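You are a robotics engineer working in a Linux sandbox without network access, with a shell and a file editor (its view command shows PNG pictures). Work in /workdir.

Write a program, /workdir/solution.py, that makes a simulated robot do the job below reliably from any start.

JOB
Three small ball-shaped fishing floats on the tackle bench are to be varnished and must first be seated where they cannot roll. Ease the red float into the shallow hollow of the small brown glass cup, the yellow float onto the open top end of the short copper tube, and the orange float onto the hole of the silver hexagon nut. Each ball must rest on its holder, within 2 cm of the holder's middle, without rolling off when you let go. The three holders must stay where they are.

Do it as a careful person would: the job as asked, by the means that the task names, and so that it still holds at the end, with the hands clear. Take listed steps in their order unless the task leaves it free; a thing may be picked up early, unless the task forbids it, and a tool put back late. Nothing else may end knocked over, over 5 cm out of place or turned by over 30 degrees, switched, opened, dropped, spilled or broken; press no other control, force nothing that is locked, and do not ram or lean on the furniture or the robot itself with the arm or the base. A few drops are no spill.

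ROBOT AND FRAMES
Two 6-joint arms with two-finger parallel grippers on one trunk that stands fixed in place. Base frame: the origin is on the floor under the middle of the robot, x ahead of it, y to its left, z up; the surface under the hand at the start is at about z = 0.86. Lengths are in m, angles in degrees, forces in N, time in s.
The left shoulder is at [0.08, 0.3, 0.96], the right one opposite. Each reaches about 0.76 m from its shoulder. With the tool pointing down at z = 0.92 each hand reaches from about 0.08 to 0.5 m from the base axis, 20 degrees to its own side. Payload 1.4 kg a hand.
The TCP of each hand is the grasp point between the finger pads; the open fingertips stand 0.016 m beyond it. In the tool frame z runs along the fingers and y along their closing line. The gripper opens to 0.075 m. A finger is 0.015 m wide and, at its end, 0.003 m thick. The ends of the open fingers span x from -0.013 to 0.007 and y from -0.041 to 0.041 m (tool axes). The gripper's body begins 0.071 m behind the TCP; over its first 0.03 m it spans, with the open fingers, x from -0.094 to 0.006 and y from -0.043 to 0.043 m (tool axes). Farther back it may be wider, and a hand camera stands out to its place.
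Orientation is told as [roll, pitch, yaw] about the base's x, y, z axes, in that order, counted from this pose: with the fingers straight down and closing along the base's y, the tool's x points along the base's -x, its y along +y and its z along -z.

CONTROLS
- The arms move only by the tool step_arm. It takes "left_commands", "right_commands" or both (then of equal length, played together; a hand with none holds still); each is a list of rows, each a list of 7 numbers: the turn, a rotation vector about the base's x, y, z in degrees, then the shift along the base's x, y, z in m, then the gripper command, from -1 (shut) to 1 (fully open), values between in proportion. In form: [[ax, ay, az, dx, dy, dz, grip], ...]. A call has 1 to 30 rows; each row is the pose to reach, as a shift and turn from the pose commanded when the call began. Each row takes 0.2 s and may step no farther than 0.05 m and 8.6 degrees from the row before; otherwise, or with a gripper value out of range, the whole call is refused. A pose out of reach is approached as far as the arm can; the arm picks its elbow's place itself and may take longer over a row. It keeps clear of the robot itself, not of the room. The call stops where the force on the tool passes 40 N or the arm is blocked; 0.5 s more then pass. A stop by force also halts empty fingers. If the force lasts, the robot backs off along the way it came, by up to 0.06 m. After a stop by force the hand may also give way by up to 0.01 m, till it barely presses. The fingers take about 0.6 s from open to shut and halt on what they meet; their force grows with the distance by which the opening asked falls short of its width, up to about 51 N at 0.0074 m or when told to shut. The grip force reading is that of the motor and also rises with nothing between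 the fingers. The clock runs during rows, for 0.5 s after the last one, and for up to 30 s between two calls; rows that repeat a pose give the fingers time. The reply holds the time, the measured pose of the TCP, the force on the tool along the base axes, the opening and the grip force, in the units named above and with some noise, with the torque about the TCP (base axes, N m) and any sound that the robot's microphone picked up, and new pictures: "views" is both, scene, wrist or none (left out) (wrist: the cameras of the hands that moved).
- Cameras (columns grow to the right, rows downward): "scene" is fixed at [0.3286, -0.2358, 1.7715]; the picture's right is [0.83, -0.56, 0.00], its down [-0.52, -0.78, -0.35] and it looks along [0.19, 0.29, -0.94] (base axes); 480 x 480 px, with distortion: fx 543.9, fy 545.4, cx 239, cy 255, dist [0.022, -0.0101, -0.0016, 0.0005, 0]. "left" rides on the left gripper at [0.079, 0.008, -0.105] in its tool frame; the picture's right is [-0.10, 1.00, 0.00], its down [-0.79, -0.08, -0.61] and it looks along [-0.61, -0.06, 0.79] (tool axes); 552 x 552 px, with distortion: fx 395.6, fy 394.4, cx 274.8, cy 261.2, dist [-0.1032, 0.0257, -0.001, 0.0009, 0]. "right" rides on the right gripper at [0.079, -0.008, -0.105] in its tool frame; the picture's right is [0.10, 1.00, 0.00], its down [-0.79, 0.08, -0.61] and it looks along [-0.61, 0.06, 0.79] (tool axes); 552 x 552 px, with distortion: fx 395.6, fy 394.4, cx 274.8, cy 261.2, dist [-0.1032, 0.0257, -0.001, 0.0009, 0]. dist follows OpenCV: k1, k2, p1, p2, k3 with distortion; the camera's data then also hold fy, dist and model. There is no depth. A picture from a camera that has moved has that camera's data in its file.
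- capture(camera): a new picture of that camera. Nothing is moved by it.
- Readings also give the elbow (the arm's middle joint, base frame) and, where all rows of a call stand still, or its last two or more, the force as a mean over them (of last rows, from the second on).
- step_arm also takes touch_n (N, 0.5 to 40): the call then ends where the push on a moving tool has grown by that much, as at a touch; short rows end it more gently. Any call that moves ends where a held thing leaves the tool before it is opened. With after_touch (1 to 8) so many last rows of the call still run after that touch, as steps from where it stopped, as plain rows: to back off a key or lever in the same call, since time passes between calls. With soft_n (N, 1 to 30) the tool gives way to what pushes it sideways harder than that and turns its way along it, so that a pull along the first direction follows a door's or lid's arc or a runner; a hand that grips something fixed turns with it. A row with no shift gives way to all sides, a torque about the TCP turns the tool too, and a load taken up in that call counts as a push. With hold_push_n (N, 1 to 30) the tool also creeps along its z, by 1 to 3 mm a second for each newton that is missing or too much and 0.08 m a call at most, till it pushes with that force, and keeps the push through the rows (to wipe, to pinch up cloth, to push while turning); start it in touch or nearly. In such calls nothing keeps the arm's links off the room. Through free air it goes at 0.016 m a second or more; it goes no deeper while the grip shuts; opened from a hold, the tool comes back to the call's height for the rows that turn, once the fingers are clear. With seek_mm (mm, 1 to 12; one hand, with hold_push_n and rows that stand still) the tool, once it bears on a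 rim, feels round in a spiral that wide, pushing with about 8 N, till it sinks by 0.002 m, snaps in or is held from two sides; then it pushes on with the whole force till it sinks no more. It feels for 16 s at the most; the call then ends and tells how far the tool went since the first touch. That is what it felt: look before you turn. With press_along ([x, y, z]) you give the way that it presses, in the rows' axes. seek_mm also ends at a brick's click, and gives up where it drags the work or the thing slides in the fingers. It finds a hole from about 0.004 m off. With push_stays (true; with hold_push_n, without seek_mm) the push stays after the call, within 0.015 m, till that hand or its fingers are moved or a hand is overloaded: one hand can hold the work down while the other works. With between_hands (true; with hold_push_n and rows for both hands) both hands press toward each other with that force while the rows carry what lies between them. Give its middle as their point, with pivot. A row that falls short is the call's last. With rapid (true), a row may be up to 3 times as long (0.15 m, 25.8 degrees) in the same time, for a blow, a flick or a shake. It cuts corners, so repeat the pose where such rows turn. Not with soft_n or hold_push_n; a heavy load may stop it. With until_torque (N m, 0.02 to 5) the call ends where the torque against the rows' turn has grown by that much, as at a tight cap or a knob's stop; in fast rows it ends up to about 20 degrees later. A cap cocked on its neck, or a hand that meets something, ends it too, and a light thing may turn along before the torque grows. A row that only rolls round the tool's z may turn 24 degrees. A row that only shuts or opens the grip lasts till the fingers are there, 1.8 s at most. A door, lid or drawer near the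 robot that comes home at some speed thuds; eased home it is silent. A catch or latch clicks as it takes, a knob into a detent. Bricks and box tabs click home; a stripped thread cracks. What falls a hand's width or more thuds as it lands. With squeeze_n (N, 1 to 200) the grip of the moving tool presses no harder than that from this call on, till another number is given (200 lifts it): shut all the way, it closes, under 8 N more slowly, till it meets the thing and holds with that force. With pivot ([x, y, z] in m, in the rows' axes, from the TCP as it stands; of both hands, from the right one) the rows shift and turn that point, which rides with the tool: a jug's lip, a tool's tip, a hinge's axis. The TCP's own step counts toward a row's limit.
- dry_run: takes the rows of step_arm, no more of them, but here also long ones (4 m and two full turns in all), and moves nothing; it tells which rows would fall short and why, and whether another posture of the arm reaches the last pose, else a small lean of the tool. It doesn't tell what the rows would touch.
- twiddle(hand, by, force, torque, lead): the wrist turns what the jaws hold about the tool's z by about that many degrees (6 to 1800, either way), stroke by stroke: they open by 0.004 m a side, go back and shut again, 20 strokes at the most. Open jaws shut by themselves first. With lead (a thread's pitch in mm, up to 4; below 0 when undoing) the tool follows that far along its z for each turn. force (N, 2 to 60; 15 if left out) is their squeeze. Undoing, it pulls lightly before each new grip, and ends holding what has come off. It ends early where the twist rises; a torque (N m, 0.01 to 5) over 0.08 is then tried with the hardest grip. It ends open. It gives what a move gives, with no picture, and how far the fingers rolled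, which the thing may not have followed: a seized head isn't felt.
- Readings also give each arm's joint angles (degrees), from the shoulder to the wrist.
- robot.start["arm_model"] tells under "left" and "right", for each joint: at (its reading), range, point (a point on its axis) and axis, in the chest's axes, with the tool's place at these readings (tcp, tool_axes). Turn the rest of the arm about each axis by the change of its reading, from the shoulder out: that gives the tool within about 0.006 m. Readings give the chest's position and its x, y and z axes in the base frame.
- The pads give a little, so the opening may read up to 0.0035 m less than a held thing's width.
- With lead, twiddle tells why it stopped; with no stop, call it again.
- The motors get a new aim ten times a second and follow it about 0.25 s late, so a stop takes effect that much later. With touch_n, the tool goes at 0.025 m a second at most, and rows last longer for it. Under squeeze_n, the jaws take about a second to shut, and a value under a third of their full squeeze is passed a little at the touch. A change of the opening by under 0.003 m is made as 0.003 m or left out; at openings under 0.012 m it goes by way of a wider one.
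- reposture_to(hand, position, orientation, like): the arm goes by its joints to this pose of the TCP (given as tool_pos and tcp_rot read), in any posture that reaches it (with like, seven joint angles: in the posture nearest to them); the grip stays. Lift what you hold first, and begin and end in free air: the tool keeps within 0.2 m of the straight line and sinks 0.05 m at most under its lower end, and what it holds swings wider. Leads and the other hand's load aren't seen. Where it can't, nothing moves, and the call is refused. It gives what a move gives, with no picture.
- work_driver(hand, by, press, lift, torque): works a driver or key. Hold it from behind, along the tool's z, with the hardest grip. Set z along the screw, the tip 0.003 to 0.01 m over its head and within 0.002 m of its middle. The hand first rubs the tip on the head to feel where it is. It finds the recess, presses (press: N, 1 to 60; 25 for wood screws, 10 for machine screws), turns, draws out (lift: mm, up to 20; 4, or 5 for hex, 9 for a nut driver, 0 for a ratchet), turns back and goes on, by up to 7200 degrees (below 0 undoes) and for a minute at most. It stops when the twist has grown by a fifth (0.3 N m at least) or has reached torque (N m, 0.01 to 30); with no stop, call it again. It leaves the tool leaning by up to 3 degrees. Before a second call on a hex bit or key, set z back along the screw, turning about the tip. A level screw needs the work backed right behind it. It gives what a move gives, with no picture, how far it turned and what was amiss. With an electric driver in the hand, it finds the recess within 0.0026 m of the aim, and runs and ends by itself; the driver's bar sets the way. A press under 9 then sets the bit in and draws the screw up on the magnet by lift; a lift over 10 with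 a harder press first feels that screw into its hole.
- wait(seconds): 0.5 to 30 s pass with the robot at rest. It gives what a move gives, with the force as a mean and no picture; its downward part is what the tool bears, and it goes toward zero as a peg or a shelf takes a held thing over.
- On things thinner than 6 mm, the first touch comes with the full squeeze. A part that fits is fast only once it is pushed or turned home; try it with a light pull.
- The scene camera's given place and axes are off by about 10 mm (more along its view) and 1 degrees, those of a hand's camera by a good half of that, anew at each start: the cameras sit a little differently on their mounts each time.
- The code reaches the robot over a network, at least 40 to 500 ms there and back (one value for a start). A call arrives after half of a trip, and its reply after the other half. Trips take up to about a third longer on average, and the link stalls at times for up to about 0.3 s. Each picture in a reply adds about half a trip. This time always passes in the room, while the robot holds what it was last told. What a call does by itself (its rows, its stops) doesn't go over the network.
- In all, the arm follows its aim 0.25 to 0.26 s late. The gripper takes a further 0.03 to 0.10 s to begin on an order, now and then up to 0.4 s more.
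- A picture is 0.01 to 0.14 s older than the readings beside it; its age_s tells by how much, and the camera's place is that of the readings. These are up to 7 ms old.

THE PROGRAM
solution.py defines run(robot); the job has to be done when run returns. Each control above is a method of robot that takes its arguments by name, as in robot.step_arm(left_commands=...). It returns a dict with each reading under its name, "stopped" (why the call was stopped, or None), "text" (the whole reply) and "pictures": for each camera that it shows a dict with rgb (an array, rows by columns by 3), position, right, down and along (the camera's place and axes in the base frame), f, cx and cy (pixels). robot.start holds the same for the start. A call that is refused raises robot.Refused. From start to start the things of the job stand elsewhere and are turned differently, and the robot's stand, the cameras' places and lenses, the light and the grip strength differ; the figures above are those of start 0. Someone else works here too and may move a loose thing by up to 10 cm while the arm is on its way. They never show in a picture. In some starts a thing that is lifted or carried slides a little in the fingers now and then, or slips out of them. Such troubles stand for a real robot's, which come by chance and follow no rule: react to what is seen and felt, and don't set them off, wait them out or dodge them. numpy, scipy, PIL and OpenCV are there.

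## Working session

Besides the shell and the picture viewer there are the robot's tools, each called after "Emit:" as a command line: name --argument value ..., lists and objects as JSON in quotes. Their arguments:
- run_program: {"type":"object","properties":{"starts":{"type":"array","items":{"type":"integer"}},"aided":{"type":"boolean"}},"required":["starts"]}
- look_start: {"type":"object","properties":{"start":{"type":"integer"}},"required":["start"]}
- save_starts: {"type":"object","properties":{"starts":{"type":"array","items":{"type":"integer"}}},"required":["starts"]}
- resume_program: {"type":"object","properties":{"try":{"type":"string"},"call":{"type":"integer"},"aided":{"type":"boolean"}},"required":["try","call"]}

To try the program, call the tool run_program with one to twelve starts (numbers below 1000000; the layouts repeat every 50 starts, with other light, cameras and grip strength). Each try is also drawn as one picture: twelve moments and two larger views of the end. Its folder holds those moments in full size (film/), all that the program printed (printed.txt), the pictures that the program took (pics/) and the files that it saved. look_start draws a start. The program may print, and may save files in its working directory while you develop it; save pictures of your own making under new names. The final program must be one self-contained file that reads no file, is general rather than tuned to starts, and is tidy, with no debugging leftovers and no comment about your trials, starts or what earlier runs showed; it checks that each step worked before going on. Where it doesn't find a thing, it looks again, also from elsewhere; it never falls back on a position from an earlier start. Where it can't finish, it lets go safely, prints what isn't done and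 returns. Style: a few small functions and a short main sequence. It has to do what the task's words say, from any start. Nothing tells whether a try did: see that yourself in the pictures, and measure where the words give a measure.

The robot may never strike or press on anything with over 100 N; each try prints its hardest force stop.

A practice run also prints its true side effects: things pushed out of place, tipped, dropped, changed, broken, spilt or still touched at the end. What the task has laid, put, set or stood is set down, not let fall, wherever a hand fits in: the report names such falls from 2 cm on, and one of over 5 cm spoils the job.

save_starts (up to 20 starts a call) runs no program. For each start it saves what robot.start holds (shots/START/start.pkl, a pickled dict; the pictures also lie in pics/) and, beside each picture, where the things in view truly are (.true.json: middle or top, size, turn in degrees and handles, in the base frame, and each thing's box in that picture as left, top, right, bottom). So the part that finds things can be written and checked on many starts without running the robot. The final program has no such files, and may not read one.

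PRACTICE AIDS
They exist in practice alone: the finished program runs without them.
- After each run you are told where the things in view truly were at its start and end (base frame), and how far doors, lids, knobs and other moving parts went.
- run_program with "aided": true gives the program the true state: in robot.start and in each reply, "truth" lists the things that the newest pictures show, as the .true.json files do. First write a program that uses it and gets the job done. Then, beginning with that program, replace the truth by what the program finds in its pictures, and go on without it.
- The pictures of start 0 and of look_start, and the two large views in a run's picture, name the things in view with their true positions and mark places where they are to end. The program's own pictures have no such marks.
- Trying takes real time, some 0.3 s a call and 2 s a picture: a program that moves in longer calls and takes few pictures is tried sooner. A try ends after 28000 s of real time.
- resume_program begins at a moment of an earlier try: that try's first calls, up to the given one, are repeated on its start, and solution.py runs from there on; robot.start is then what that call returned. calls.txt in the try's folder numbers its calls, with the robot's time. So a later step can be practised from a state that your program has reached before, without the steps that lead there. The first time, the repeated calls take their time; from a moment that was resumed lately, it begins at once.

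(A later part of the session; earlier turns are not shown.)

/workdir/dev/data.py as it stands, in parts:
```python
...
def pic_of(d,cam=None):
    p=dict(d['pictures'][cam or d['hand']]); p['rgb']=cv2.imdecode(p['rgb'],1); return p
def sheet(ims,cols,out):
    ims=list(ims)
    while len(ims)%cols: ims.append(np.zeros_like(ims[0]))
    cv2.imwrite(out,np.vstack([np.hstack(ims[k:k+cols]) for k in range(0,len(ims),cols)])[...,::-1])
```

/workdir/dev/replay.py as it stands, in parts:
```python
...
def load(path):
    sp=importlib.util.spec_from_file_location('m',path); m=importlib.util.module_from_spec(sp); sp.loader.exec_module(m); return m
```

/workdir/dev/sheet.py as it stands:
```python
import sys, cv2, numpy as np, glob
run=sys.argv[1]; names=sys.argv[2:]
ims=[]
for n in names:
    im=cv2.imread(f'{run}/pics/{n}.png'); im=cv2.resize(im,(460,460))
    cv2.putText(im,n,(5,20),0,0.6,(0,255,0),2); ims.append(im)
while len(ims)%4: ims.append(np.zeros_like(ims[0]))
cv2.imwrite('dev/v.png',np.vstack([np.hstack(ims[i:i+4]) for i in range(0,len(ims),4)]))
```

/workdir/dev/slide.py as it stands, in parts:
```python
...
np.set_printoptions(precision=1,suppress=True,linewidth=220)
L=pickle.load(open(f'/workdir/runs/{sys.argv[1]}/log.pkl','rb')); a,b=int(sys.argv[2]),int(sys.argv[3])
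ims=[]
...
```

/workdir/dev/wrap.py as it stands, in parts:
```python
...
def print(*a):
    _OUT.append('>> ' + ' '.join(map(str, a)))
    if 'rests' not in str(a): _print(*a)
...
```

View /workdir/dev/v.png

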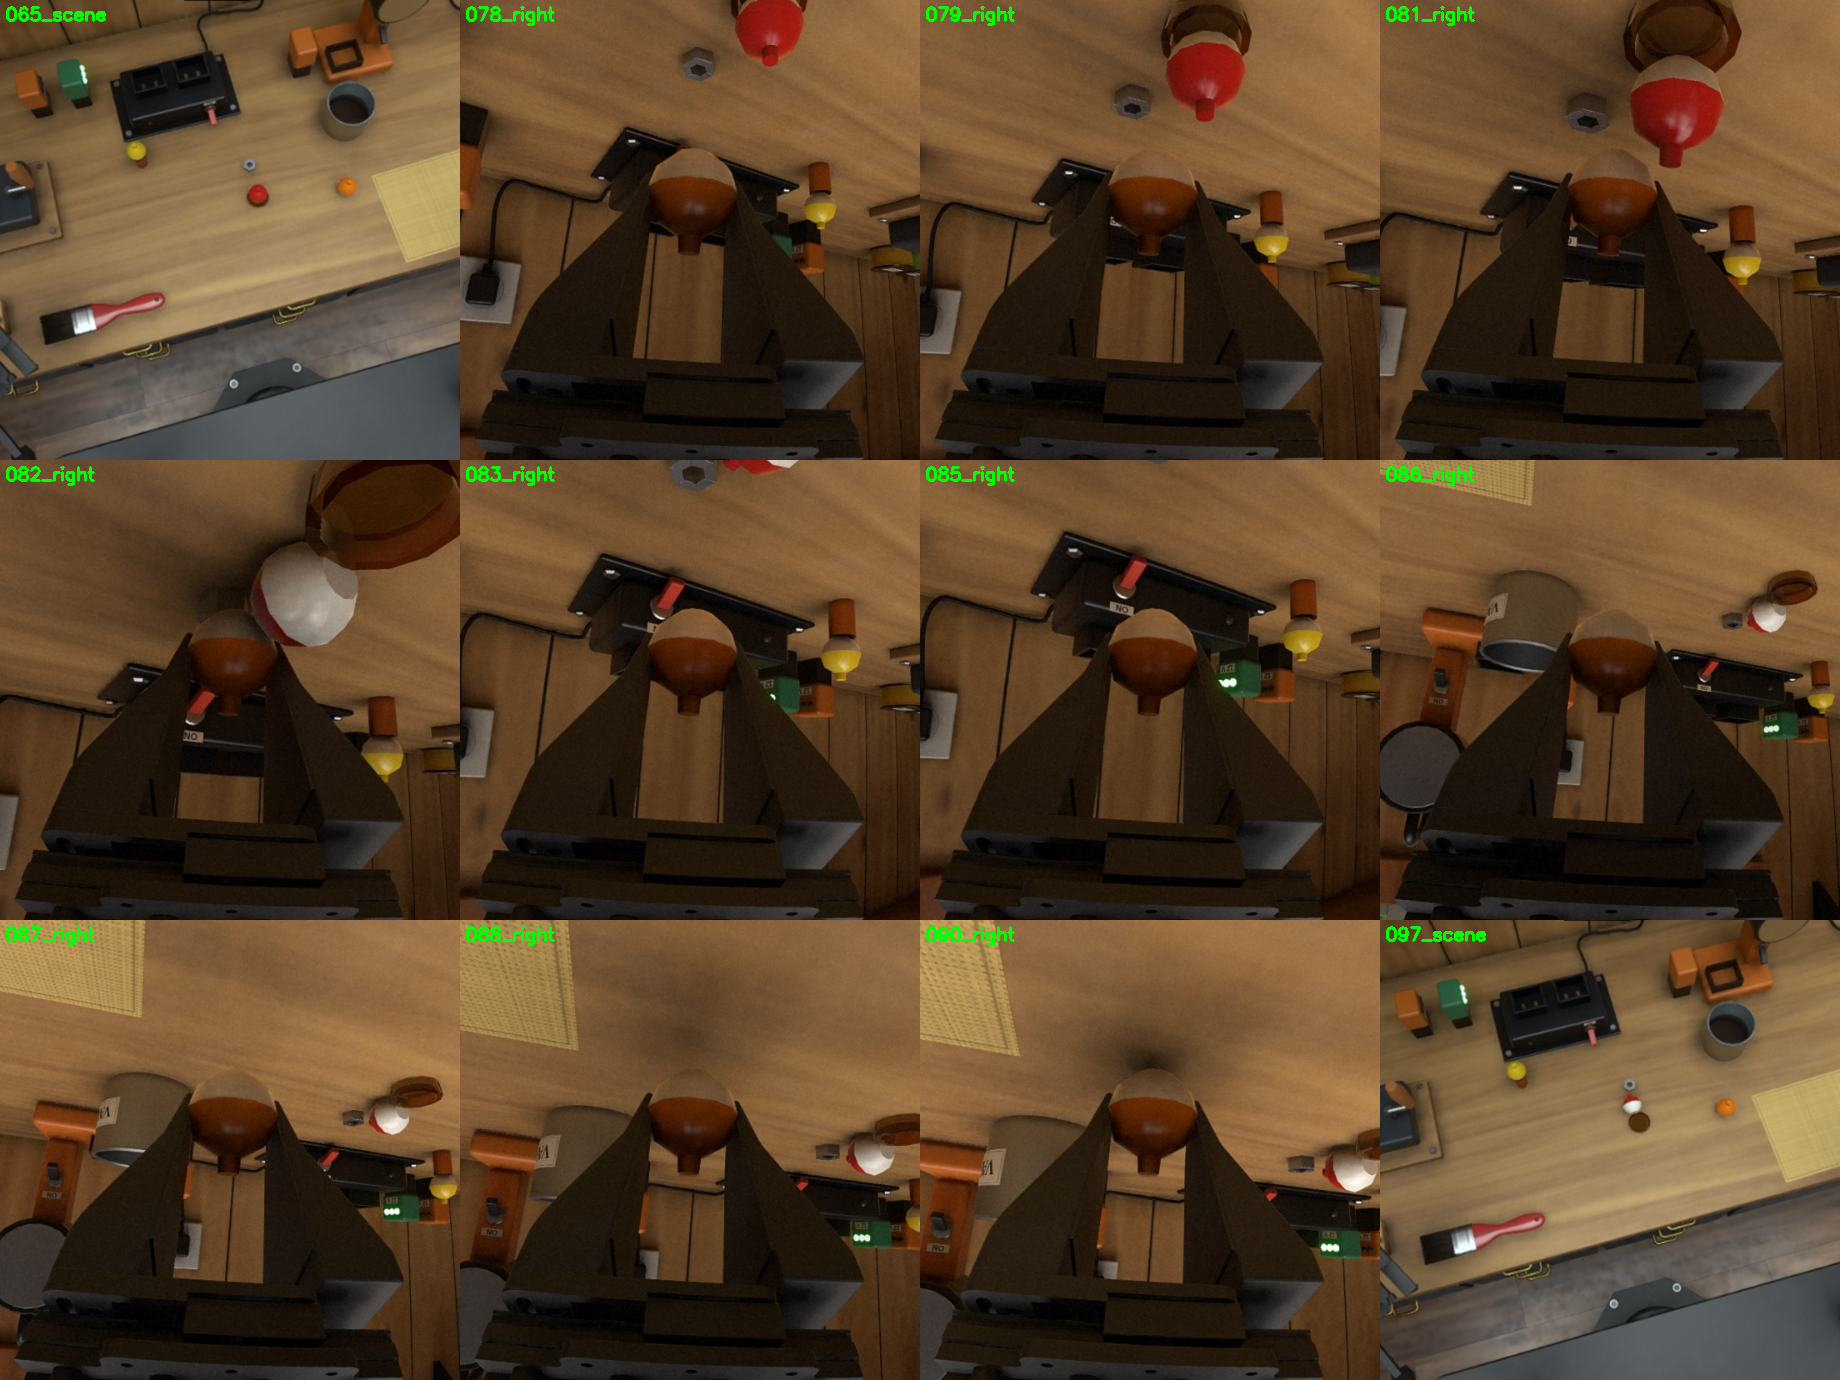

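```bash
cd /workdir && cat dev/pl.py; cat dev/data.py; cat runs/023_start37/pics/081_right.json; for n in 078 079 081 082 083; do python - <<EOF
import json,numpy as np
d=json.load(open('runs/023_start37/pics/${n}_right.json'))
print($((10#$n)), {k:(np.round(v,3).tolist() if k in('position','along','right','down') else None) for k,v in d.items() if k in('position','along','right','down')})
EOF
done; ls shots | head -100 | tr '\n' ' '
```

```text
from main import *
import pickle,main,cam,glob,data,sys,time,json
from multiprocessing import Pool
class R:
    def __init__(s,p): s.p=p
    def capture(s,camera): return {'pictures':{'scene':s.p}}
class A:
    def __init__(s,h): s.hand=h; s.skew=np.eye(3)
def hl(R): return np.degrees(np.arctan2(R[1,2],R[0,2])),np.degrees(np.arccos(-R[2,2]))
def one(s):
    L=pickle.load(open(s,'rb')); d=next(d for t,d in L if t.endswith('survey')); st={'pictures':{'scene':data.pic_of(d,'scene')}}
    s=int(s.split('/')[-2].split('start')[1]); T=cam.load(s%50)[1]; b=Bench(R(st['pictures']['scene'])); b.survey()
    E=np.median([np.array(T[n]['centre'])[:2]-b.places[n][:2] for n in b.places],0); b.shift=np.r_[E,0]
    v=View(st['pictures']['scene']); im=st['pictures']['scene']['rgb'].copy()
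    for c in b.clutter:
        p=v.project(np.r_[c[:2],BENCH_Z+.008]); cv2.circle(im,tuple(int(x) for x in p),1,(255,0,255) if c[3]>1 else (0,255,0),-1)
    J=json.load(open(glob.glob(f'../shots/{s%50}/pics/*scene.true.json')[0])); J=J if isinstance(J,list) else J.get('things',J)
    kn=[t['handles'][0] for t in J if t['name']=='spooler crank']
    arms=[A('left'),A('right')]; out=[]; t0=time.time()
    for c in HOLDER:
        cost,arm,pick,put=best_transfer(arms,b,c,b.seat(c),[])
        if arm is None: out.append((c,cost,'')); continue
        tcp=b.seat(c)+b.shift-put@GRASP
        k=clearance(tcp,put,np.array([[*kn[0][:2],.0125,1.03]])) if kn else 1
        az=b.seat(c)+b.shift-SHOULDER[arm.hand]
        out.append((c,cost,'%s %4.1f pick h%3.0f l%2.0f put sw%3.0f l%2.0f r%.3f knob %3.0f'%(arm.hand[0],cost,*hl(pick),hl(put)[0]-np.degrees(np.arctan2(az[1],az[0])),hl(put)[1],stretch(arm.hand,tcp,put),k*1000)))
        b.seated.add(c); b.places[c]=b.seat(c)
    return s,out,im,time.time()-t0
if __name__=='__main__':
    cv2.setNumThreads(1)
    S={int(f.split('/')[-2].split('start')[1]):f for p in sys.argv[1:] for f in glob.glob(f'/workdir/runs/{p}/log.pkl')}; S=[S[k] for k in sorted(S)]
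    out=Pool(2).map(one,S)
    for s,o,_,t in out:
        print('%3d'%s,' | '.join(x[2] for x in o))
    print(np.mean([o[3] for o in out]))
    data.sheet([cv2.resize(o[2],(330,330),interpolation=cv2.INTER_AREA) for o in out],5,'v.png')
import pickle,glob,cv2,numpy as np
def logs(pat):
    for f in sorted(glob.glob(f'/workdir/runs/{pat}/log.pkl')):
        yield f.split('/')[-2],pickle.load(open(f,'rb'))
def pic_of(d,cam=None):
    p=dict(d['pictures'][cam or d['hand']]); p['rgb']=cv2.imdecode(p['rgb'],1); return p
def sheet(ims,cols,out):
    ims=list(ims)
    while len(ims)%cols: ims.append(np.zeros_like(ims[0]))
    cv2.imwrite(out,np.vstack([np.hstack(ims[k:k+cols]) for k in range(0,len(ims),cols)])[...,::-1])
{"position": [0.4496, -0.1022, 0.9651], "right": [-0.5121, 0.857, -0.0572], "down": [0.2392, 0.2062, 0.9488], "along": [0.825, 0.4723, -0.3106], "f": 395.6, "cx": 274.8, "cy": 261.2, "fy": 394.4, "dist": [-0.1032, 0.0257, -0.001, 0.0009, 0], "model": "radial", "age_s": 0.029}78 {'position': [0.424, -0.13, 1.036], 'right': [-0.507, 0.86, -0.058], 'down': [0.253, 0.213, 0.944], 'along': [0.824, 0.464, -0.326]}
79 {'position': [0.426, -0.113, 0.994], 'right': [-0.51, 0.858, -0.056], 'down': [0.25, 0.211, 0.945], 'along': [0.823, 0.468, -0.322]}
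81 {'position': [0.45, -0.102, 0.965], 'right': [-0.512, 0.857, -0.057], 'down': [0.239, 0.206, 0.949], 'along': [0.825, 0.472, -0.311]}
82 {'position': [0.472, -0.102, 0.935], 'right': [-0.512, 0.857, -0.061], 'down': [0.246, 0.214, 0.946], 'along': [0.823, 0.47, -0.32]}
83 {'position': [0.47, -0.102, 0.992], 'right': [-0.509, 0.858, -0.066], 'down': [0.146, 0.162, 0.976], 'along': [0.848, 0.487, -0.208]}
0 1 10 100 101 102 103 104 105 106 107 108 109 11 110 111 112 113 114 115 116 117 118 119 12 13 14 15 150 151 152 153 154 155 156 157 158 159 16 160 161 162 163 164 165 166 167 168 169 17 18 19 2 200 201 202 203 204 205 206 207 208 209 210 211 212 213 214 215 216 217 218 219 3 4 5 6 7 8 9 
```

```bash
cd /workdir && cat dev/main.py dev/wrap.py > solution.py
```

```text
(no output)
```

Emit:
run_program --starts '[37,87]' --aided true

```text
start 37: the program ran to its end; ended at 389 s after 140 calls; force stops 0; side effects: none; picture: runs/024_start37/film.png
truly, at the start (base frame, m): bobber middle [0.467, 0.061, 0.876], turned 14.0 degrees; copper coupler middle [0.651, 0.166, 0.877], turned 57.0 degrees; bobber middle [0.374, 0.032, 0.876], turned 30.0 degrees; caster cup middle [0.52, -0.032, 0.866], turned -37.0 degrees; bobber middle [0.494, -0.2, 0.876], turned 55.0 degrees; hex nut middle [0.588, -0.035, 0.865], turned 40.0 degrees; reel cloth middle [0.42, -0.36, 0.86], its own corners [[0.513, -0.457, 0.86], [0.506, -0.257, 0.86], [0.327, -0.263, 0.86], [0.334, -0.463, 0.86]], 100% lying open; paint brush middle [0.38, 0.299, 0.868], turned 90.0 degrees; varnish tin middle [0.63, -0.241, 0.895], turned 0.0 degrees; sanding block middle [0.42, 0.519, 0.875], turned 90.0 degrees; right top tackle chest drawer middle [0.564, -0.109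, 0.703], slid to 0.0 (shut 0.0, open 0.385); middle top tackle chest drawer middle [0.565, 0.305, 0.702], slid to 0.0 (shut 0.0, open 0.385); spooler crank middle [0.62, 0.366, 0.977], turned to 0.0 degrees (shut 0.0, open 360.0); dock lamp switch middle [0.745, -0.341, 0.938], turned to -0.0 degrees (shut 0.0, open 50.0); dock lamp middle [0.771, -0.312, 1.0], turned -90.0 degrees; battery pack middle [0.77, -0.19, 0.905], turned 0.0 degrees
truly, at the end (base frame, m): bobber middle [0.652, 0.167, 0.91], turned 32.0 degrees; copper coupler middle [0.651, 0.166, 0.877], turned 57.0 degrees; bobber middle [0.512, -0.031, 0.888], turned 147.0 degrees; caster cup middle [0.513, -0.031, 0.866], turned -33.0 degrees; bobber middle [0.589, -0.035, 0.886], turned 59.0 degrees; paint brush middle [0.38, 0.299, 0.868], turned 90.0 degrees; sanding block middle [0.42, 0.519, 0.875], turned 90.0 degrees; reel cloth middle [0.42, -0.36, 0.86], its own corners [[0.513, -0.457, 0.86], [0.506, -0.257, 0.86], [0.327, -0.263, 0.86], [0.334, -0.463, 0.86]], 100% lying open; spooler crank middle [0.62, 0.366, 0.977], turned to 0.0 degrees (shut 0.0, open 360.0); dock sign middle [0.42, -0.73, 0.88], turned -90.0 degrees; varnish tin middle [0.63, -0.241, 0.895], turned 0.0 degrees; aerator switch middle [0.66, -0.625, 0.891], turned to -0.0 degrees (shut 0.0, open 50.0)
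truly, parts that move: right top tackle chest drawer slides from 0 (shut) to 385 (open) mm: 0 at the start, 0 to 0 on the way, 0 at the end; middle top tackle chest drawer slides from 0 (shut) to 385 (open) mm: 0 at the start, 0 to 0 on the way, 0 at the end; spooler crank turns from 0 (shut) to 360 (open) degrees: 0 at the start, 0 to 0 on the way, 0 at the end; dock lamp switch turns from 0 (shut) to 50 (open) degrees: -0 at the start, -0 to -0 on the way, -0 at the end; aerator switch turns from 0 (shut) to 50 (open) degrees: -0 at the start, -0 to -0 on the way, -0 at the end; charger switch turns from 0 (shut) to 50 (open) degrees: -0 at the start, -0 to -0 on the way, -0 at the end; right second tackle chest drawer slides from 0 (shut) to 385 (open) mm: 0 at the start, 0 to 0 on the way, 0 at the end
Setback: the right hand's camera does not see the nut
Setback: the right hand's camera does not see the nut

start 87: the program ran to its end; ended at 200 s after 77 calls; force stops 0; side effects: none; picture: runs/024_start87/film.png
truly, at the start (base frame, m): bobber middle [0.467, 0.061, 0.876], turned 14.0 degrees; copper coupler middle [0.651, 0.166, 0.877], turned 57.0 degrees; bobber middle [0.374, 0.032, 0.876], turned 30.0 degrees; caster cup middle [0.52, -0.032, 0.866], turned -37.0 degrees; bobber middle [0.494, -0.2, 0.876], turned 55.0 degrees; hex nut middle [0.588, -0.035, 0.865], turned 40.0 degrees; reel cloth middle [0.42, -0.36, 0.86], its own corners [[0.513, -0.457, 0.86], [0.506, -0.257, 0.86], [0.327, -0.263, 0.86], [0.334, -0.463, 0.86]], 100% lying open; paint brush middle [0.38, 0.299, 0.868], turned 90.0 degrees; varnish tin middle [0.63, -0.241, 0.895], turned 0.0 degrees; sanding block middle [0.42, 0.519, 0.875], turned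 90.0 degrees; right top tackle chest drawer middle [0.564, -0.109, 0.703], slid to 0.0 (shut 0.0, open 0.385); middle top tackle chest drawer middle [0.565, 0.305, 0.702], slid to 0.0 (shut 0.0, open 0.385); spooler crank middle [0.62, 0.366, 0.977], turned to 0.0 degrees (shut 0.0, open 360.0); dock lamp switch middle [0.745, -0.341, 0.938], turned to -0.0 degrees (shut 0.0, open 50.0); dock lamp middle [0.771, -0.312, 1.0], turned -90.0 degrees; battery pack middle [0.77, -0.19, 0.905], turned 0.0 degrees
truly, at the end (base frame, m): bobber middle [0.652, 0.166, 0.91], turned 32.0 degrees; copper coupler middle [0.651, 0.166, 0.877], turned 57.0 degrees; bobber middle [0.522, -0.031, 0.888], turned 30.0 degrees; caster cup middle [0.52, -0.032, 0.866], turned -37.0 degrees; bobber middle [0.589, -0.036, 0.886], turned 69.0 degrees; hex nut middle [0.588, -0.035, 0.865], turned 40.0 degrees; paint brush middle [0.38, 0.299, 0.868], turned 90.0 degrees; sanding block middle [0.42, 0.519, 0.875], turned 90.0 degrees; reel cloth middle [0.42, -0.36, 0.86], its own corners [[0.513, -0.457, 0.86], [0.506, -0.257, 0.86], [0.327, -0.263, 0.86], [0.334, -0.463, 0.86]], 100% lying open; spooler crank middle [0.62, 0.366, 0.977], turned to 0.0 degrees (shut 0.0, open 360.0); dock sign middle [0.42, -0.73, 0.88], turned -90.0 degrees; varnish tin middle [0.63, -0.241, 0.895], turned 0.0 degrees; middle top tackle chest drawer middle [0.565, 0.305, 0.702], slid to 0.0 (shut 0.0, open 0.385); aerator switch middle [0.66, -0.625, 0.891], turned to -0.0 degrees (shut 0.0, open 50.0)
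truly, parts that move: right top tackle chest drawer slides from 0 (shut) to 385 (open) mm: 0 at the start, 0 to 0 on the way, 0 at the end; middle top tackle chest drawer slides from 0 (shut) to 385 (open) mm: 0 at the start, 0 to 0 on the way, 0 at the end; spooler crank turns from 0 (shut) to 360 (open) degrees: 0 at the start, 0 to 0 on the way, 0 at the end; dock lamp switch turns from 0 (shut) to 50 (open) degrees: -0 at the start, -0 to -0 on the way, -0 at the end; aerator switch turns from 0 (shut) to 50 (open) degrees: -0 at the start, -0 to -0 on the way, -0 at the end; charger switch turns from 0 (shut) to 50 (open) degrees: -0 at the start, -0 to -0 on the way, -0 at the end; right second tackle chest drawer slides from 0 (shut) to 385 (open) mm: 0 at the start, 0 to 0 on the way, 0 at the end
Setback: the right hand's camera does not see the red float
```

```bash
cd /workdir && cp dev/main.py solution.py; grep -n "plan\|survey\|>>" runs/024_start37/out.txt | cut -c1-330; echo; grep -n "plan\|survey\|>>" runs/024_start87/out.txt | cut -c1-330
```

```text
5:    survey {'red': [0.37, 0.023, 0.876], 'cup': [0.513, -0.044, 0.872], 'yellow': [0.462, 0.049, 0.876], 'tube': [0.645, 0.15, 0.894], 'orange': [0.485, -0.21, 0.876], 'nut': [0.581, -0.048, 0.87]} seated set() shift [0. 0. 0.] clutter 1130
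6:    plan red cost 0.0 left (h-42 l34) (h-37 l34)
11:    plan red cost 0.0 left (h-41 l34) (h-36 l34)
69:    survey {'cup': [0.513, -0.044, 0.872], 'tube': [0.645, 0.15, 0.894], 'nut': [0.582, -0.048, 0.87], 'red': [0.519, -0.046, 0.876], 'yellow': [0.462, 0.05, 0.876], 'orange': [0.485, -0.21, 0.876]} seated {'red'} shift [0.01  0.012 0.001] clutter 1126
70:    plan yellow cost 0.3 left (h-30 l40) (h-13 l40)
75:    plan yellow cost 0.3 left (h-31 l40) (h-13 l40)
134:    survey {'cup': [0.513, -0.044, 0.872], 'tube': [0.645, 0.15, 0.894], 'nut': [0.581, -0.048, 0.87], 'red': [0.519, -0.046, 0.876], 'yellow': [0.664, 0.154, 0.876], 'orange': [0.485, -0.21, 0.876]} seated {'yellow', 'red'} shift [0.01  0.016 0.002] clutter 1127
135:    plan orange cost 3.5 right (h14 l36) (h27 l36)
140:    plan orange cost 3.2 right (h13 l34) (h26 l34)
186:>> Setback: the right hand's camera does not see the nut
214:    survey {'cup': [0.513, -0.044, 0.872], 'tube': [0.645, 0.15, 0.894], 'nut': [0.582, -0.048, 0.87], 'red': [0.521, -0.043, 0.876], 'yellow': [0.664, 0.154, 0.876], 'orange': [0.484, -0.209, 0.876]} seated {'yellow', 'red'} shift [ 0.008  0.012 -0.007] clutter 1127
215:    plan orange cost 6.2 right (h3 l36) (h26 l36)
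220:    plan orange cost 6.9 right (h3 l38) (h26 l38)
266:>> Setback: the right hand's camera does not see the nut
294:    survey {'cup': [0.507, -0.043, 0.872], 'tube': [0.645, 0.15, 0.894], 'nut': [0.582, -0.048, 0.87], 'red': [0.541, -0.04, 0.876], 'yellow': [0.664, 0.154, 0.876], 'orange': [0.484, -0.21, 0.876]} seated {'yellow'} shift [ 0.008  0.014 -0.008] clutter 1127
295:    plan red cost 8.7 right (h29 l34) (h31 l34)
299:    plan red cost 8.7 right (h29 l34) (h31 l34)
358:    survey {'cup': [0.507, -0.043, 0.872], 'tube': [0.645, 0.15, 0.894], 'nut': [0.581, -0.048, 0.87], 'red': [0.509, -0.044, 0.876], 'yellow': [0.664, 0.154, 0.876], 'orange': [0.484, -0.21, 0.876]} seated {'yellow', 'red'} shift [ 0.009  0.012 -0.006] clutter 1128
359:    plan orange cost 6.4 left (h-49 l46) (h-32 l44)
364:    plan orange cost 7.3 right (h12 l46) (h16 l46)
424:    survey {'cup': [0.507, -0.043, 0.872], 'tube': [0.645, 0.15, 0.894], 'nut': [0.581, -0.048, 0.87], 'red': [0.509, -0.044, 0.876], 'yellow': [0.664, 0.154, 0.876], 'orange': [0.586, -0.049, 0.876]} seated {'orange', 'yellow', 'red'} shift [ 0.012  0.012 -0.007] clutter 1132
425:>> The red float rests on the cup.
426:>> The yellow float rests on the tube.
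427:>> The orange float rests on the nut.

5:    survey {'red': [0.367, 0.025, 0.876], 'cup': [0.511, -0.037, 0.872], 'yellow': [0.459, 0.054, 0.876], 'tube': [0.637, 0.158, 0.894], 'orange': [0.487, -0.203, 0.876], 'nut': [0.579, -0.04, 0.87]} seated set() shift [0. 0. 0.] clutter 1310
6:    plan red cost 0.0 left (h-42 l34) (h-37 l34)
11:    plan red cost 0.0 right (h46 l34) (h30 l34)
23:>> Setback: the right hand's camera does not see the red float
26:    survey {'cup': [0.511, -0.037, 0.872], 'tube': [0.637, 0.158, 0.894], 'nut': [0.579, -0.04, 0.87], 'red': [0.403, 0.063, 0.876], 'yellow': [0.459, 0.054, 0.876], 'orange': [0.487, -0.203, 0.876]} seated set() shift [ 0.012  0.006 -0.005] clutter 1310
27:    plan red cost 0.0 left (h-33 l34) (h-36 l34)
32:    plan red cost 0.0 left (h-33 l34) (h-36 l34)
95:    survey {'cup': [0.511, -0.037, 0.872], 'tube': [0.637, 0.158, 0.894], 'nut': [0.579, -0.04, 0.87], 'red': [0.518, -0.04, 0.876], 'yellow': [0.459, 0.054, 0.876], 'orange': [0.487, -0.203, 0.876]} seated {'red'} shift [0.011 0.003 0.003] clutter 1303
96:    plan yellow cost 0.2 left (h-31 l38) (h-13 l38)
101:    plan yellow cost 0.1 left (h-30 l38) (h-13 l38)
160:    survey {'cup': [0.511, -0.037, 0.872], 'tube': [0.637, 0.158, 0.894], 'nut': [0.579, -0.04, 0.87], 'red': [0.518, -0.04, 0.876], 'yellow': [0.659, 0.156, 0.876], 'orange': [0.487, -0.203, 0.876]} seated {'yellow', 'red'} shift [0.016 0.012 0.002] clutter 1304
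161:    plan orange cost 4.7 right (h14 l38) (h27 l38)
166:    plan orange cost 3.3 right (h13 l36) (h26 l36)
225:    survey {'cup': [0.511, -0.037, 0.872], 'tube': [0.637, 0.158, 0.894], 'nut': [0.579, -0.04, 0.87], 'red': [0.518, -0.039, 0.876], 'yellow': [0.659, 0.156, 0.876], 'orange': [0.584, -0.043, 0.876]} seated {'yellow', 'red', 'orange'} shift [ 0.012  0.002 -0.006] clutter 1302
226:>> The red float rests on the cup.
227:>> The yellow float rests on the tube.
228:>> The orange float rests on the nut.
```

```bash
cd /workdir && sed -n 160,214p runs/024_start37/out.txt | cut -c1-200; echo; sed -n 245,294p runs/024_start37/out.txt | cut -c1-200
```

```text
54 pick_up/set_fingers r [0.4968, -0.2011, 0.8796] miss [4.1 1.1 2.1] w0.031 F[0.2, 0.6, 1.7] 
55 pick_up/rise r [0.5023, -0.1996, 0.9725] miss [-1.   0.  -9.1] w0.031 F[0.3, 0.2, -2.8] 
    locate orange 1.18 moved [-0.   0.3  0.6]
    hold [4.5 0.2 6.7]
56 seat_float/stand_off r [0.5321, -0.0713, 0.9929] miss [-0.1 -3.7 10.9] w0.031 F[-6.5, -3.2, -3.6] 
    locate orange 1.44 moved [-0.8 -0.7  0.4]
    hold [ 4.8 -0.   6.3]
    locate nut 2.42 moved [-2.9  1.7 -2.1]
    locate nut 2.42 moved [-0.  -0.1  0. ]
    skew [-0.2 -0.9  0.1] mount [-5.1  0.8  3.4] 
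57 seat_float/close_in/advance r [0.5334, -0.0461, 0.9489] miss [ 0.5  2.8 -0.9] w0.031 F[0.2, -0.8, 0.6] 
    locate orange 1.12 moved [-2.5 -1.2  2. ]
    hold [4.9 0.2 4.8]
    locate nut 2.26 moved [2.  0.7 0.7]
    locate nut 2.27 moved [ 0.  -0.1 -0. ]
    skew [-0.4 -0.5  0.3] mount [-5.1  0.8  3.4] 
58 seat_float/close_in/advance r [0.5648, -0.0397, 0.9235] miss [0.4 1.6 6.5] w0.031 F[-6.1, -2.0, 0.6] 
    locate orange 1.30 moved [ 2.2  0.9 -1.3]
    hold [ 4.6 -0.1  5.9]
    locate nut 1.94 moved [ 0.6 -2.8  1.6]
    locate nut 1.97 moved [ 0.  -0.1  0. ]
    skew [-0.5 -1.7  0.3] mount [-5.1  0.8  3.4] 
59 seat_float/close_in/advance r [0.5744, -0.0397, 0.8943] miss [-5.5  0.7 -8.5] w0.031 F[-7.0, -2.3, -1.0] 
    locate orange 1.10 moved [ 1.1  1.1 -0.6]
    hold [4.2 0.3 6.4]
    locate nut 0.47 moved [-2.8  5.1  0.5]
>> Setback: the right hand's camera does not see the nut
60 withdraw/set_down/rise r [0.5816, -0.0385, 0.9661] miss [  4.2  -0.3 -13.3] w0.031 F[7.8, 4.0, 0.8] 
    locate orange 1.27 moved [ 0.  -0.1 -0.2]
    hold [4.4 0.2 6.5]
61 withdraw/set_down/rise r [0.582, -0.0374, 0.9829] miss [0.7 1.2 3.3] w0.031 F[11.3, 5.2, 2.5] 
    locate orange 1.38 moved [-0.7 -0.8 -0. ]
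    hold [ 4.8 -0.2  6.3]
62 withdraw/set_down/stand_off r [0.4305, -0.2117, 0.9859] miss [1.2 1.1 6.3] w0.031 F[2.9, 2.1, 0.4] 
    locate orange 1.25 moved [ 2.5  0.7 -0.7]
    hold [ 3.9 -0.2  7. ]
63 withdraw/set_down r [0.4382, -0.2116, 0.9472] miss [-1.4 -0.9  5. ] w0.031 F[-1.3, 1.2, 0.6] 
    locate orange 1.27 moved [ 0.4  0.4 -0.3]
    hold [3.9 0.1 7.3]
64 withdraw/set_down r [0.4652, -0.2058, 0.9048] miss [-3.8 -0.7 -4.1] w0.031 F[-3.1, -0.6, -0.1] 
    locate orange 1.38 moved [ 1.   0.4 -0.1]
    hold [3.4 0.2 7.5]
65 withdraw/set_down r [0.4834, -0.2025, 0.8916] miss [-1.7 -0.6  1.3] w0.031 F[-4.7, 0.2, 0.5] 
    locate orange 1.39 moved [ 0.6 -0.2 -0.1]
    hold [ 3.2 -0.1  7.6]
66 withdraw/set_down r [0.4918, -0.2016, 0.8825] miss [ 0.5 -1.3 -0.3] w0.031 F[-4.1, -0.9, 0.7] 
    locate orange 1.48 moved [-1.5 -0.2  0.4]
    hold [3.7 0.1 7.2]
67 withdraw/set_down r [0.4962, -0.2001, 0.8794] miss [ 0.9 -0.4  0.4] w0.031 F[-5.8, -1.5, 0.4] 
    locate orange 1.43 moved [-1.3 -0.5  0.5]
    hold [ 4.1 -0.   6.7]
68 withdraw/set_down/let_go/set_fingers r [0.4958, -0.1996, 0.8795] miss [-0.4  0.5  0.1] w0.053 F[-0.3, 0.9, 0.2] 
69 withdraw/clear_away/rise r [0.506, -0.1971, 0.972] miss [ 3.6  1.  -7.1] w0.053 F[0.7, -0.3, -1.6] 
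70 withdraw/clear_away/park r [0.2919, -0.4301, 0.9966] miss [ 1.9 -0.1  6.6] w0.075 F[-1.5, 2.3, -2.5] 
    survey {'cup': [0.513, -0.044, 0.872], 'tube': [0.645, 0.15, 0.894], 'nut': [0.582, -0.048, 0.87], 'red': [0.521, -0.043, 0.876], 'yellow': [0.664, 0.154, 0.876], 'orange': [0.484, -0.209, 0.876]}

    locate orange 1.45 moved [ 0.2 -0.3 -0. ]
    hold [3.5 0.2 6.6]
    locate nut 2.40 moved [-4.1  5.7 -3.7]
    locate nut 2.39 moved [-0.6 -0.4  0.8]
    skew [-0.3 -1.4  0.2] mount [-4.8  1.1  3.7] 
82 seat_float/close_in/advance r [0.532, -0.0469, 0.9479] miss [-0.3  1.9 -1.1] w0.031 F[-4.5, -3.0, -1.3] 
    locate orange 1.17 moved [0.2 0.9 0. ]
    hold [3.3 0.9 6.6]
    locate nut 2.25 moved [1.3 0.  1. ]
    locate nut 2.24 moved [-0.5 -0.4  0.4]
    skew [-0.3 -1.6  0.2] mount [-4.8  1.1  3.7] 
83 seat_float/close_in/advance r [0.5587, -0.0404, 0.9221] miss [-3.7  2.7  3.6] w0.031 F[-6.0, -2.7, -1.1] 
    locate orange 1.16 moved [ 1.2 -0.1 -0.4]
    hold [3.1 0.2 7. ]
    locate nut 1.91 moved [ 1.  -2.8  0.6]
    locate nut 1.92 moved [-0. -0. -0.]
    skew [-0.6 -1.8  0.4] mount [-4.8  1.1  3.7] 
84 seat_float/close_in/advance r [0.5803, -0.0413, 0.898] miss [ 2.3  0.3 -4.3] w0.031 F[-9.4, -3.4, -1.6] 
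    locate orange 1.11 moved [ 0.8  0.5 -0.7]
    hold [3.1 0.3 7.6]
    locate nut 0.47 moved [-0.1 -0.3 10.8]
>> Setback: the right hand's camera does not see the nut
85 withdraw/set_down/rise r [0.5853, -0.0395, 0.9654] miss [  2.3   0.5 -13.8] w0.031 F[0.5, 1.0, -3.1] 
    locate orange 1.31 moved [-0.9 -0.5  0.7]
    hold [3.  0.3 7. ]
86 withdraw/set_down/rise r [0.5852, -0.0394, 0.9822] miss [0.2 0.2 2.9] w0.031 F[2.9, 2.1, -0.8] 
    locate orange 1.36 moved [-1.  -0.3 -0. ]
    hold [3.4 0.5 6.7]
87 withdraw/set_down/stand_off r [0.4235, -0.2022, 0.9894] miss [ 3.3  1.9 10.1] w0.031 F[2.7, 1.9, 1.2] 
    locate orange 1.07 moved [ 1.  -0.  -0.1]
    hold [3.  0.4 7. ]
88 withdraw/set_down r [0.4338, -0.2058, 0.9443] miss [-3.5 -2.4  2.9] w0.031 F[-1.5, 0.7, 0.7] 
    locate orange 1.09 moved [ 0.  -0.3 -0.1]
    hold [3.1 0.  7.1]
89 withdraw/set_down r [0.4642, -0.2027, 0.9035] miss [-3.2 -0.8 -4.6] w0.031 F[-4.7, -0.8, -0.4] 
    locate orange 1.23 moved [ 0.4  0.4 -0.1]
    hold [2.9 0.4 7.2]
90 withdraw/set_down r [0.4836, -0.2022, 0.8901] miss [-0.4 -0.6  0.6] w0.031 F[-4.1, -1.4, -0.5] 
    locate orange 1.18 moved [ 0.5  0.1 -0.3]
    hold [2.9 0.4 7.4]
91 withdraw/set_down r [0.49, -0.201, 0.8829] miss [-0.5  0.3  0.6] w0.031 F[-3.9, -0.9, 0.7] 
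    locate orange 1.24 moved [-1.4 -0.   0.5]
    hold [3.2 0.5 6.9]
92 withdraw/set_down r [0.495, -0.2013, 0.8793] miss [0.5 0.  1. ] w0.031 F[-3.6, -0.1, 0.7] 
    locate orange 1.44 moved [-0.4 -0.3  0.2]
    hold [3.3 0.3 6.7]
93 withdraw/set_down/let_go/set_fingers r [0.4945, -0.201, 0.8793] miss [-0.5  0.3  0. ] w0.053 F[-1.8, -0.8, 0.2] 
94 withdraw/clear_away/rise r [0.5066, -0.1983, 0.9711] miss [ 5.4  1.2 -7.8] w0.053 F[-0.4, 0.0, -1.4] 
95 withdraw/clear_away/park r [0.288, -0.4267, 0.9957] miss [-2.   3.3  5.7] w0.075 F[0.8, 1.5, 0.7] 
    survey {'cup': [0.507, -0.043, 0.872], 'tube': [0.645, 0.15, 0.894], 'nut': [0.582, -0.048, 0.87], 'red': [0.541, -0.04, 0.876], 'yellow': [0.664, 0.154, 0.876], 'orange': [0.484, -0.21, 0.876]} s
```

```bash
cd /workdir && cat > dev/lsheet.py <<'EOF'
import sys,pickle,cv2,numpy as np,data
L=pickle.load(open(f'/workdir/runs/{sys.argv[1]}/log.pkl','rb'))
ims=[]
for k in map(int,sys.argv[2:]):
    t,d=L[k]
    if not d['pictures']: continue
    c=list(d['pictures'])[0]
    im=cv2.resize(data.pic_of(d,c)['rgb'],(460,460)); cv2.putText(im,f'{k} {t[-28:]}',(5,20),0,0.55,(0,255,0),2); ims.append(im)
data.sheet(ims,4,'/workdir/dev/v.png')
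EOF
echo ok
```

```text
ok
```

```bash
cd /workdir/dev && python lsheet.py 024_start37 57 58 59 60 82 83 84 85 && python - <<'EOF'
import pickle
L=pickle.load(open('/workdir/runs/024_start37/log.pkl','rb'))
for k in list(range(56,62))+list(range(81,87)):
    t,d=L[k]
    print(k,t,[(x['name'],x.get('middle') or x.get('centre')) for x in d.get('truth',[]) if x['name'] in('bobber','caster cup','hex nut')])
EOF
```

```text
56 seat_float/stand_off [('bobber', [0.652, 0.167, 0.91]), ('bobber', [0.522, -0.032, 0.888]), ('caster cup', [0.52, -0.032, 0.866]), ('bobber', [0.53, -0.07, 0.989]), ('hex nut', [0.588, -0.035, 0.865])]
57 seat_float/close_in/advance [('bobber', [0.652, 0.167, 0.91]), ('bobber', [0.522, -0.032, 0.888]), ('caster cup', [0.52, -0.032, 0.866]), ('bobber', [0.531, -0.045, 0.945]), ('hex nut', [0.588, -0.035, 0.865])]
58 seat_float/close_in/advance [('bobber', [0.652, 0.167, 0.91]), ('bobber', [0.53, -0.032, 0.893]), ('caster cup', [0.52, -0.032, 0.866]), ('bobber', [0.561, -0.037, 0.92]), ('hex nut', [0.588, -0.035, 0.865])]
59 seat_float/close_in/advance [('bobber', [0.652, 0.167, 0.91]), ('bobber', [0.523, -0.03, 0.887]), ('caster cup', [0.52, -0.032, 0.866]), ('bobber', [0.57, -0.037, 0.89]), ('hex nut', [0.588, -0.035, 0.865])]
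60 withdraw/set_down/rise [('bobber', [0.652, 0.167, 0.91]), ('bobber', [0.523, -0.03, 0.887]), ('caster cup', [0.52, -0.032, 0.866]), ('bobber', [0.578, -0.035, 0.962]), ('hex nut', [0.588, -0.035, 0.865])]
61 withdraw/set_down/rise [('bobber', [0.652, 0.167, 0.91]), ('bobber', [0.523, -0.03, 0.887]), ('caster cup', [0.52, -0.032, 0.866]), ('bobber', [0.579, -0.035, 0.979]), ('hex nut', [0.588, -0.035, 0.865])]
81 seat_float/stand_off [('bobber', [0.652, 0.167, 0.91]), ('bobber', [0.523, -0.03, 0.887]), ('caster cup', [0.52, -0.032, 0.866]), ('bobber', [0.523, -0.077, 0.991]), ('hex nut', [0.588, -0.035, 0.865])]
82 seat_float/close_in/advance [('bobber', [0.652, 0.167, 0.91]), ('bobber', [0.523, -0.03, 0.887]), ('caster cup', [0.52, -0.032, 0.866]), ('bobber', [0.53, -0.046, 0.945]), ('hex nut', [0.588, -0.035, 0.865])]
83 seat_float/close_in/advance [('bobber', [0.652, 0.167, 0.91]), ('bobber', [0.525, -0.029, 0.887]), ('caster cup', [0.52, -0.032, 0.866]), ('bobber', [0.556, -0.037, 0.919]), ('hex nut', [0.588, -0.035, 0.865])]
84 seat_float/close_in/advance [('bobber', [0.652, 0.167, 0.91]), ('bobber', [0.548, -0.027, 0.876]), ('caster cup', [0.513, -0.031, 0.866]), ('bobber', [0.578, -0.038, 0.895]), ('hex nut', [0.588, -0.035, 0.865])]
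85 withdraw/set_down/rise [('bobber', [0.652, 0.167, 0.91]), ('bobber', [0.548, -0.027, 0.876]), ('caster cup', [0.513, -0.031, 0.866]), ('bobber', [0.583, -0.036, 0.963]), ('hex nut', [0.588, -0.035, 0.865])]
86 withdraw/set_down/rise [('bobber', [0.652, 0.167, 0.91]), ('bobber', [0.548, -0.027, 0.876]), ('caster cup', [0.513, -0.031, 0.866]), ('bobber', [0.583, -0.035, 0.98]), ('hex nut', [0.588, -0.035, 0.865])]
```

View /workdir/dev/v.png

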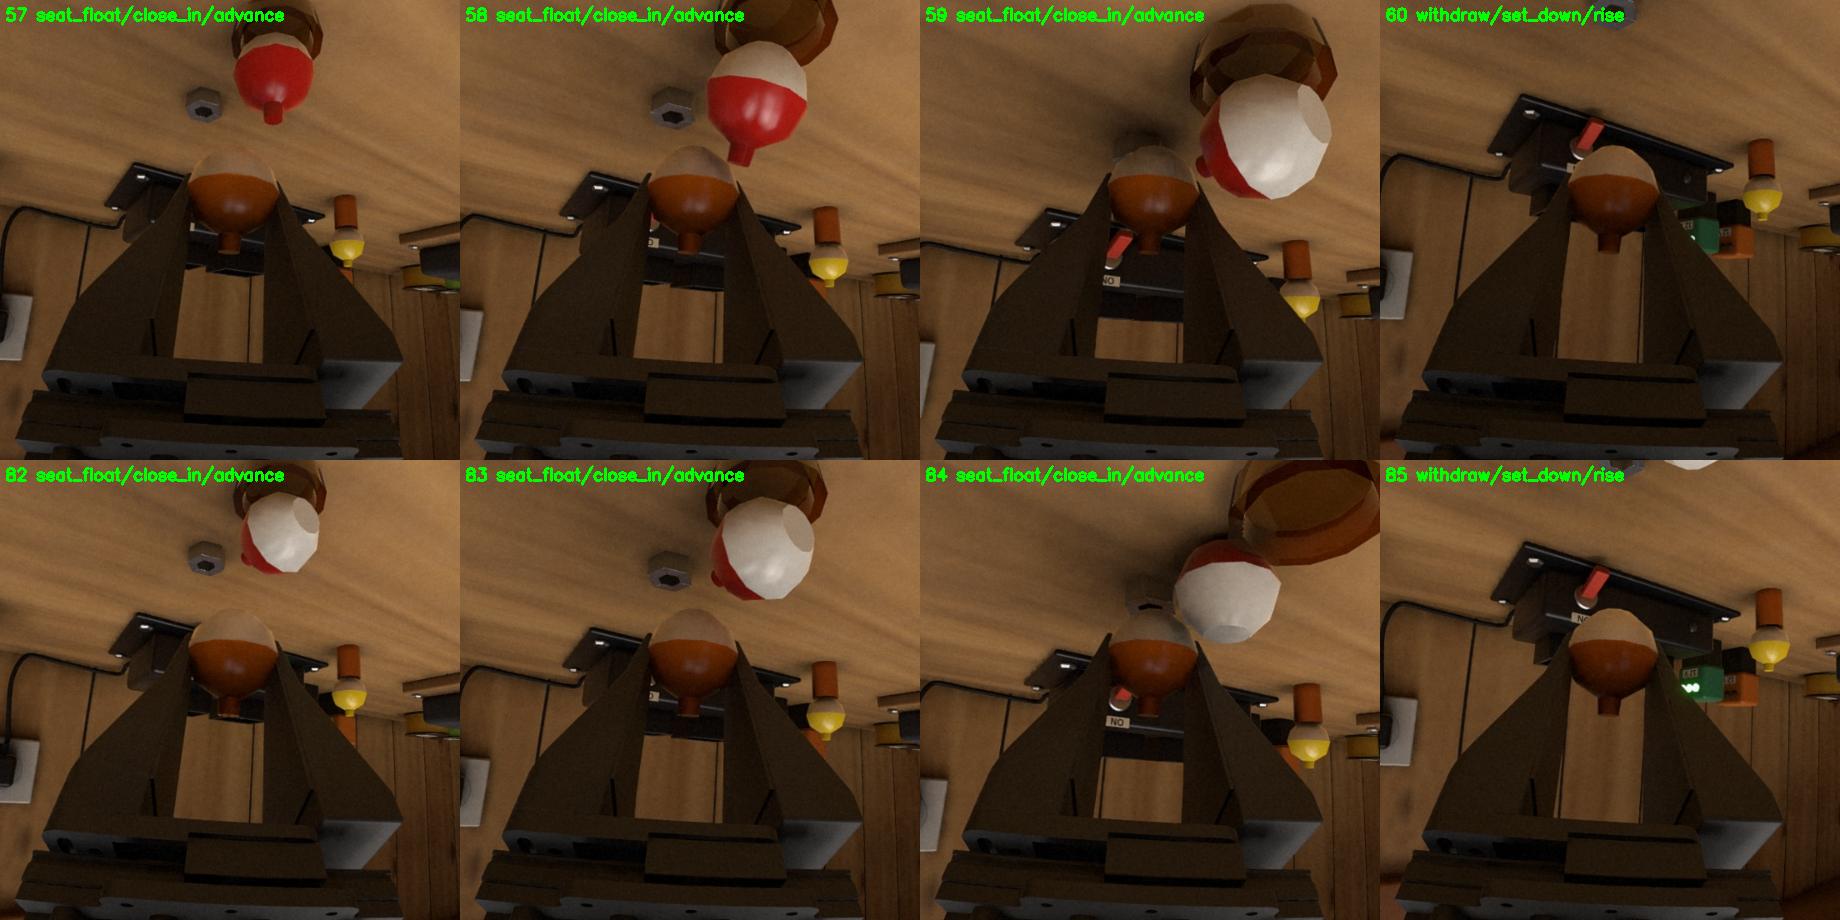

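```bash
cd /workdir && ls runs/023_start37/pics/*.png | sed 's/.*\///;s/.png//' | awk -F_ '$1>=97' | tr '\n' ' '; python dev/sheet.py runs/023_start37 098_left 099_left 101_left 102_left 108_scene 109_right 110_right 113_scene
```

```text
097_scene 098_left 099_left 101_left 102_left 108_scene 109_right 110_right 113_scene 114_left 115_left 117_left 119_right 120_right 122_right 124_scene 125_left 126_left 127_left 130_right 131_right 132_right 135_scene 136_left 137_left 138_left 141_right 142_right 143_right 146_scene 147_right 148_right 149_right 150_right 151_right 152_right 154_right 156_right 157_right 158_right 159_right 160_right 162_right 163_right 164_right 165_right 166_right 167_right 168_right 169_right 170_right 175_scene 176_right 177_right 178_right 179_right 180_right 181_right 182_right 185_right 186_right 187_right 188_right 189_right 190_right 191_right 193_right 194_right 195_right 196_right 197_right 198_right 199_right 204_scene 205_right 206_right 207_right 208_right 209_right 210_right 211_right 213_right 215_right 216_right 217_right 218_right 219_right 220_right 221_right 222_right 223_right 224_right 226_right 227_right 228_right 229_right 233_scene 234_left 235_left 236_left 237_left 238_left 239_left 240_left 242_left 243_left 245_left 246_left 247_left 248_left 249_left 250_left 256_scene 
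```

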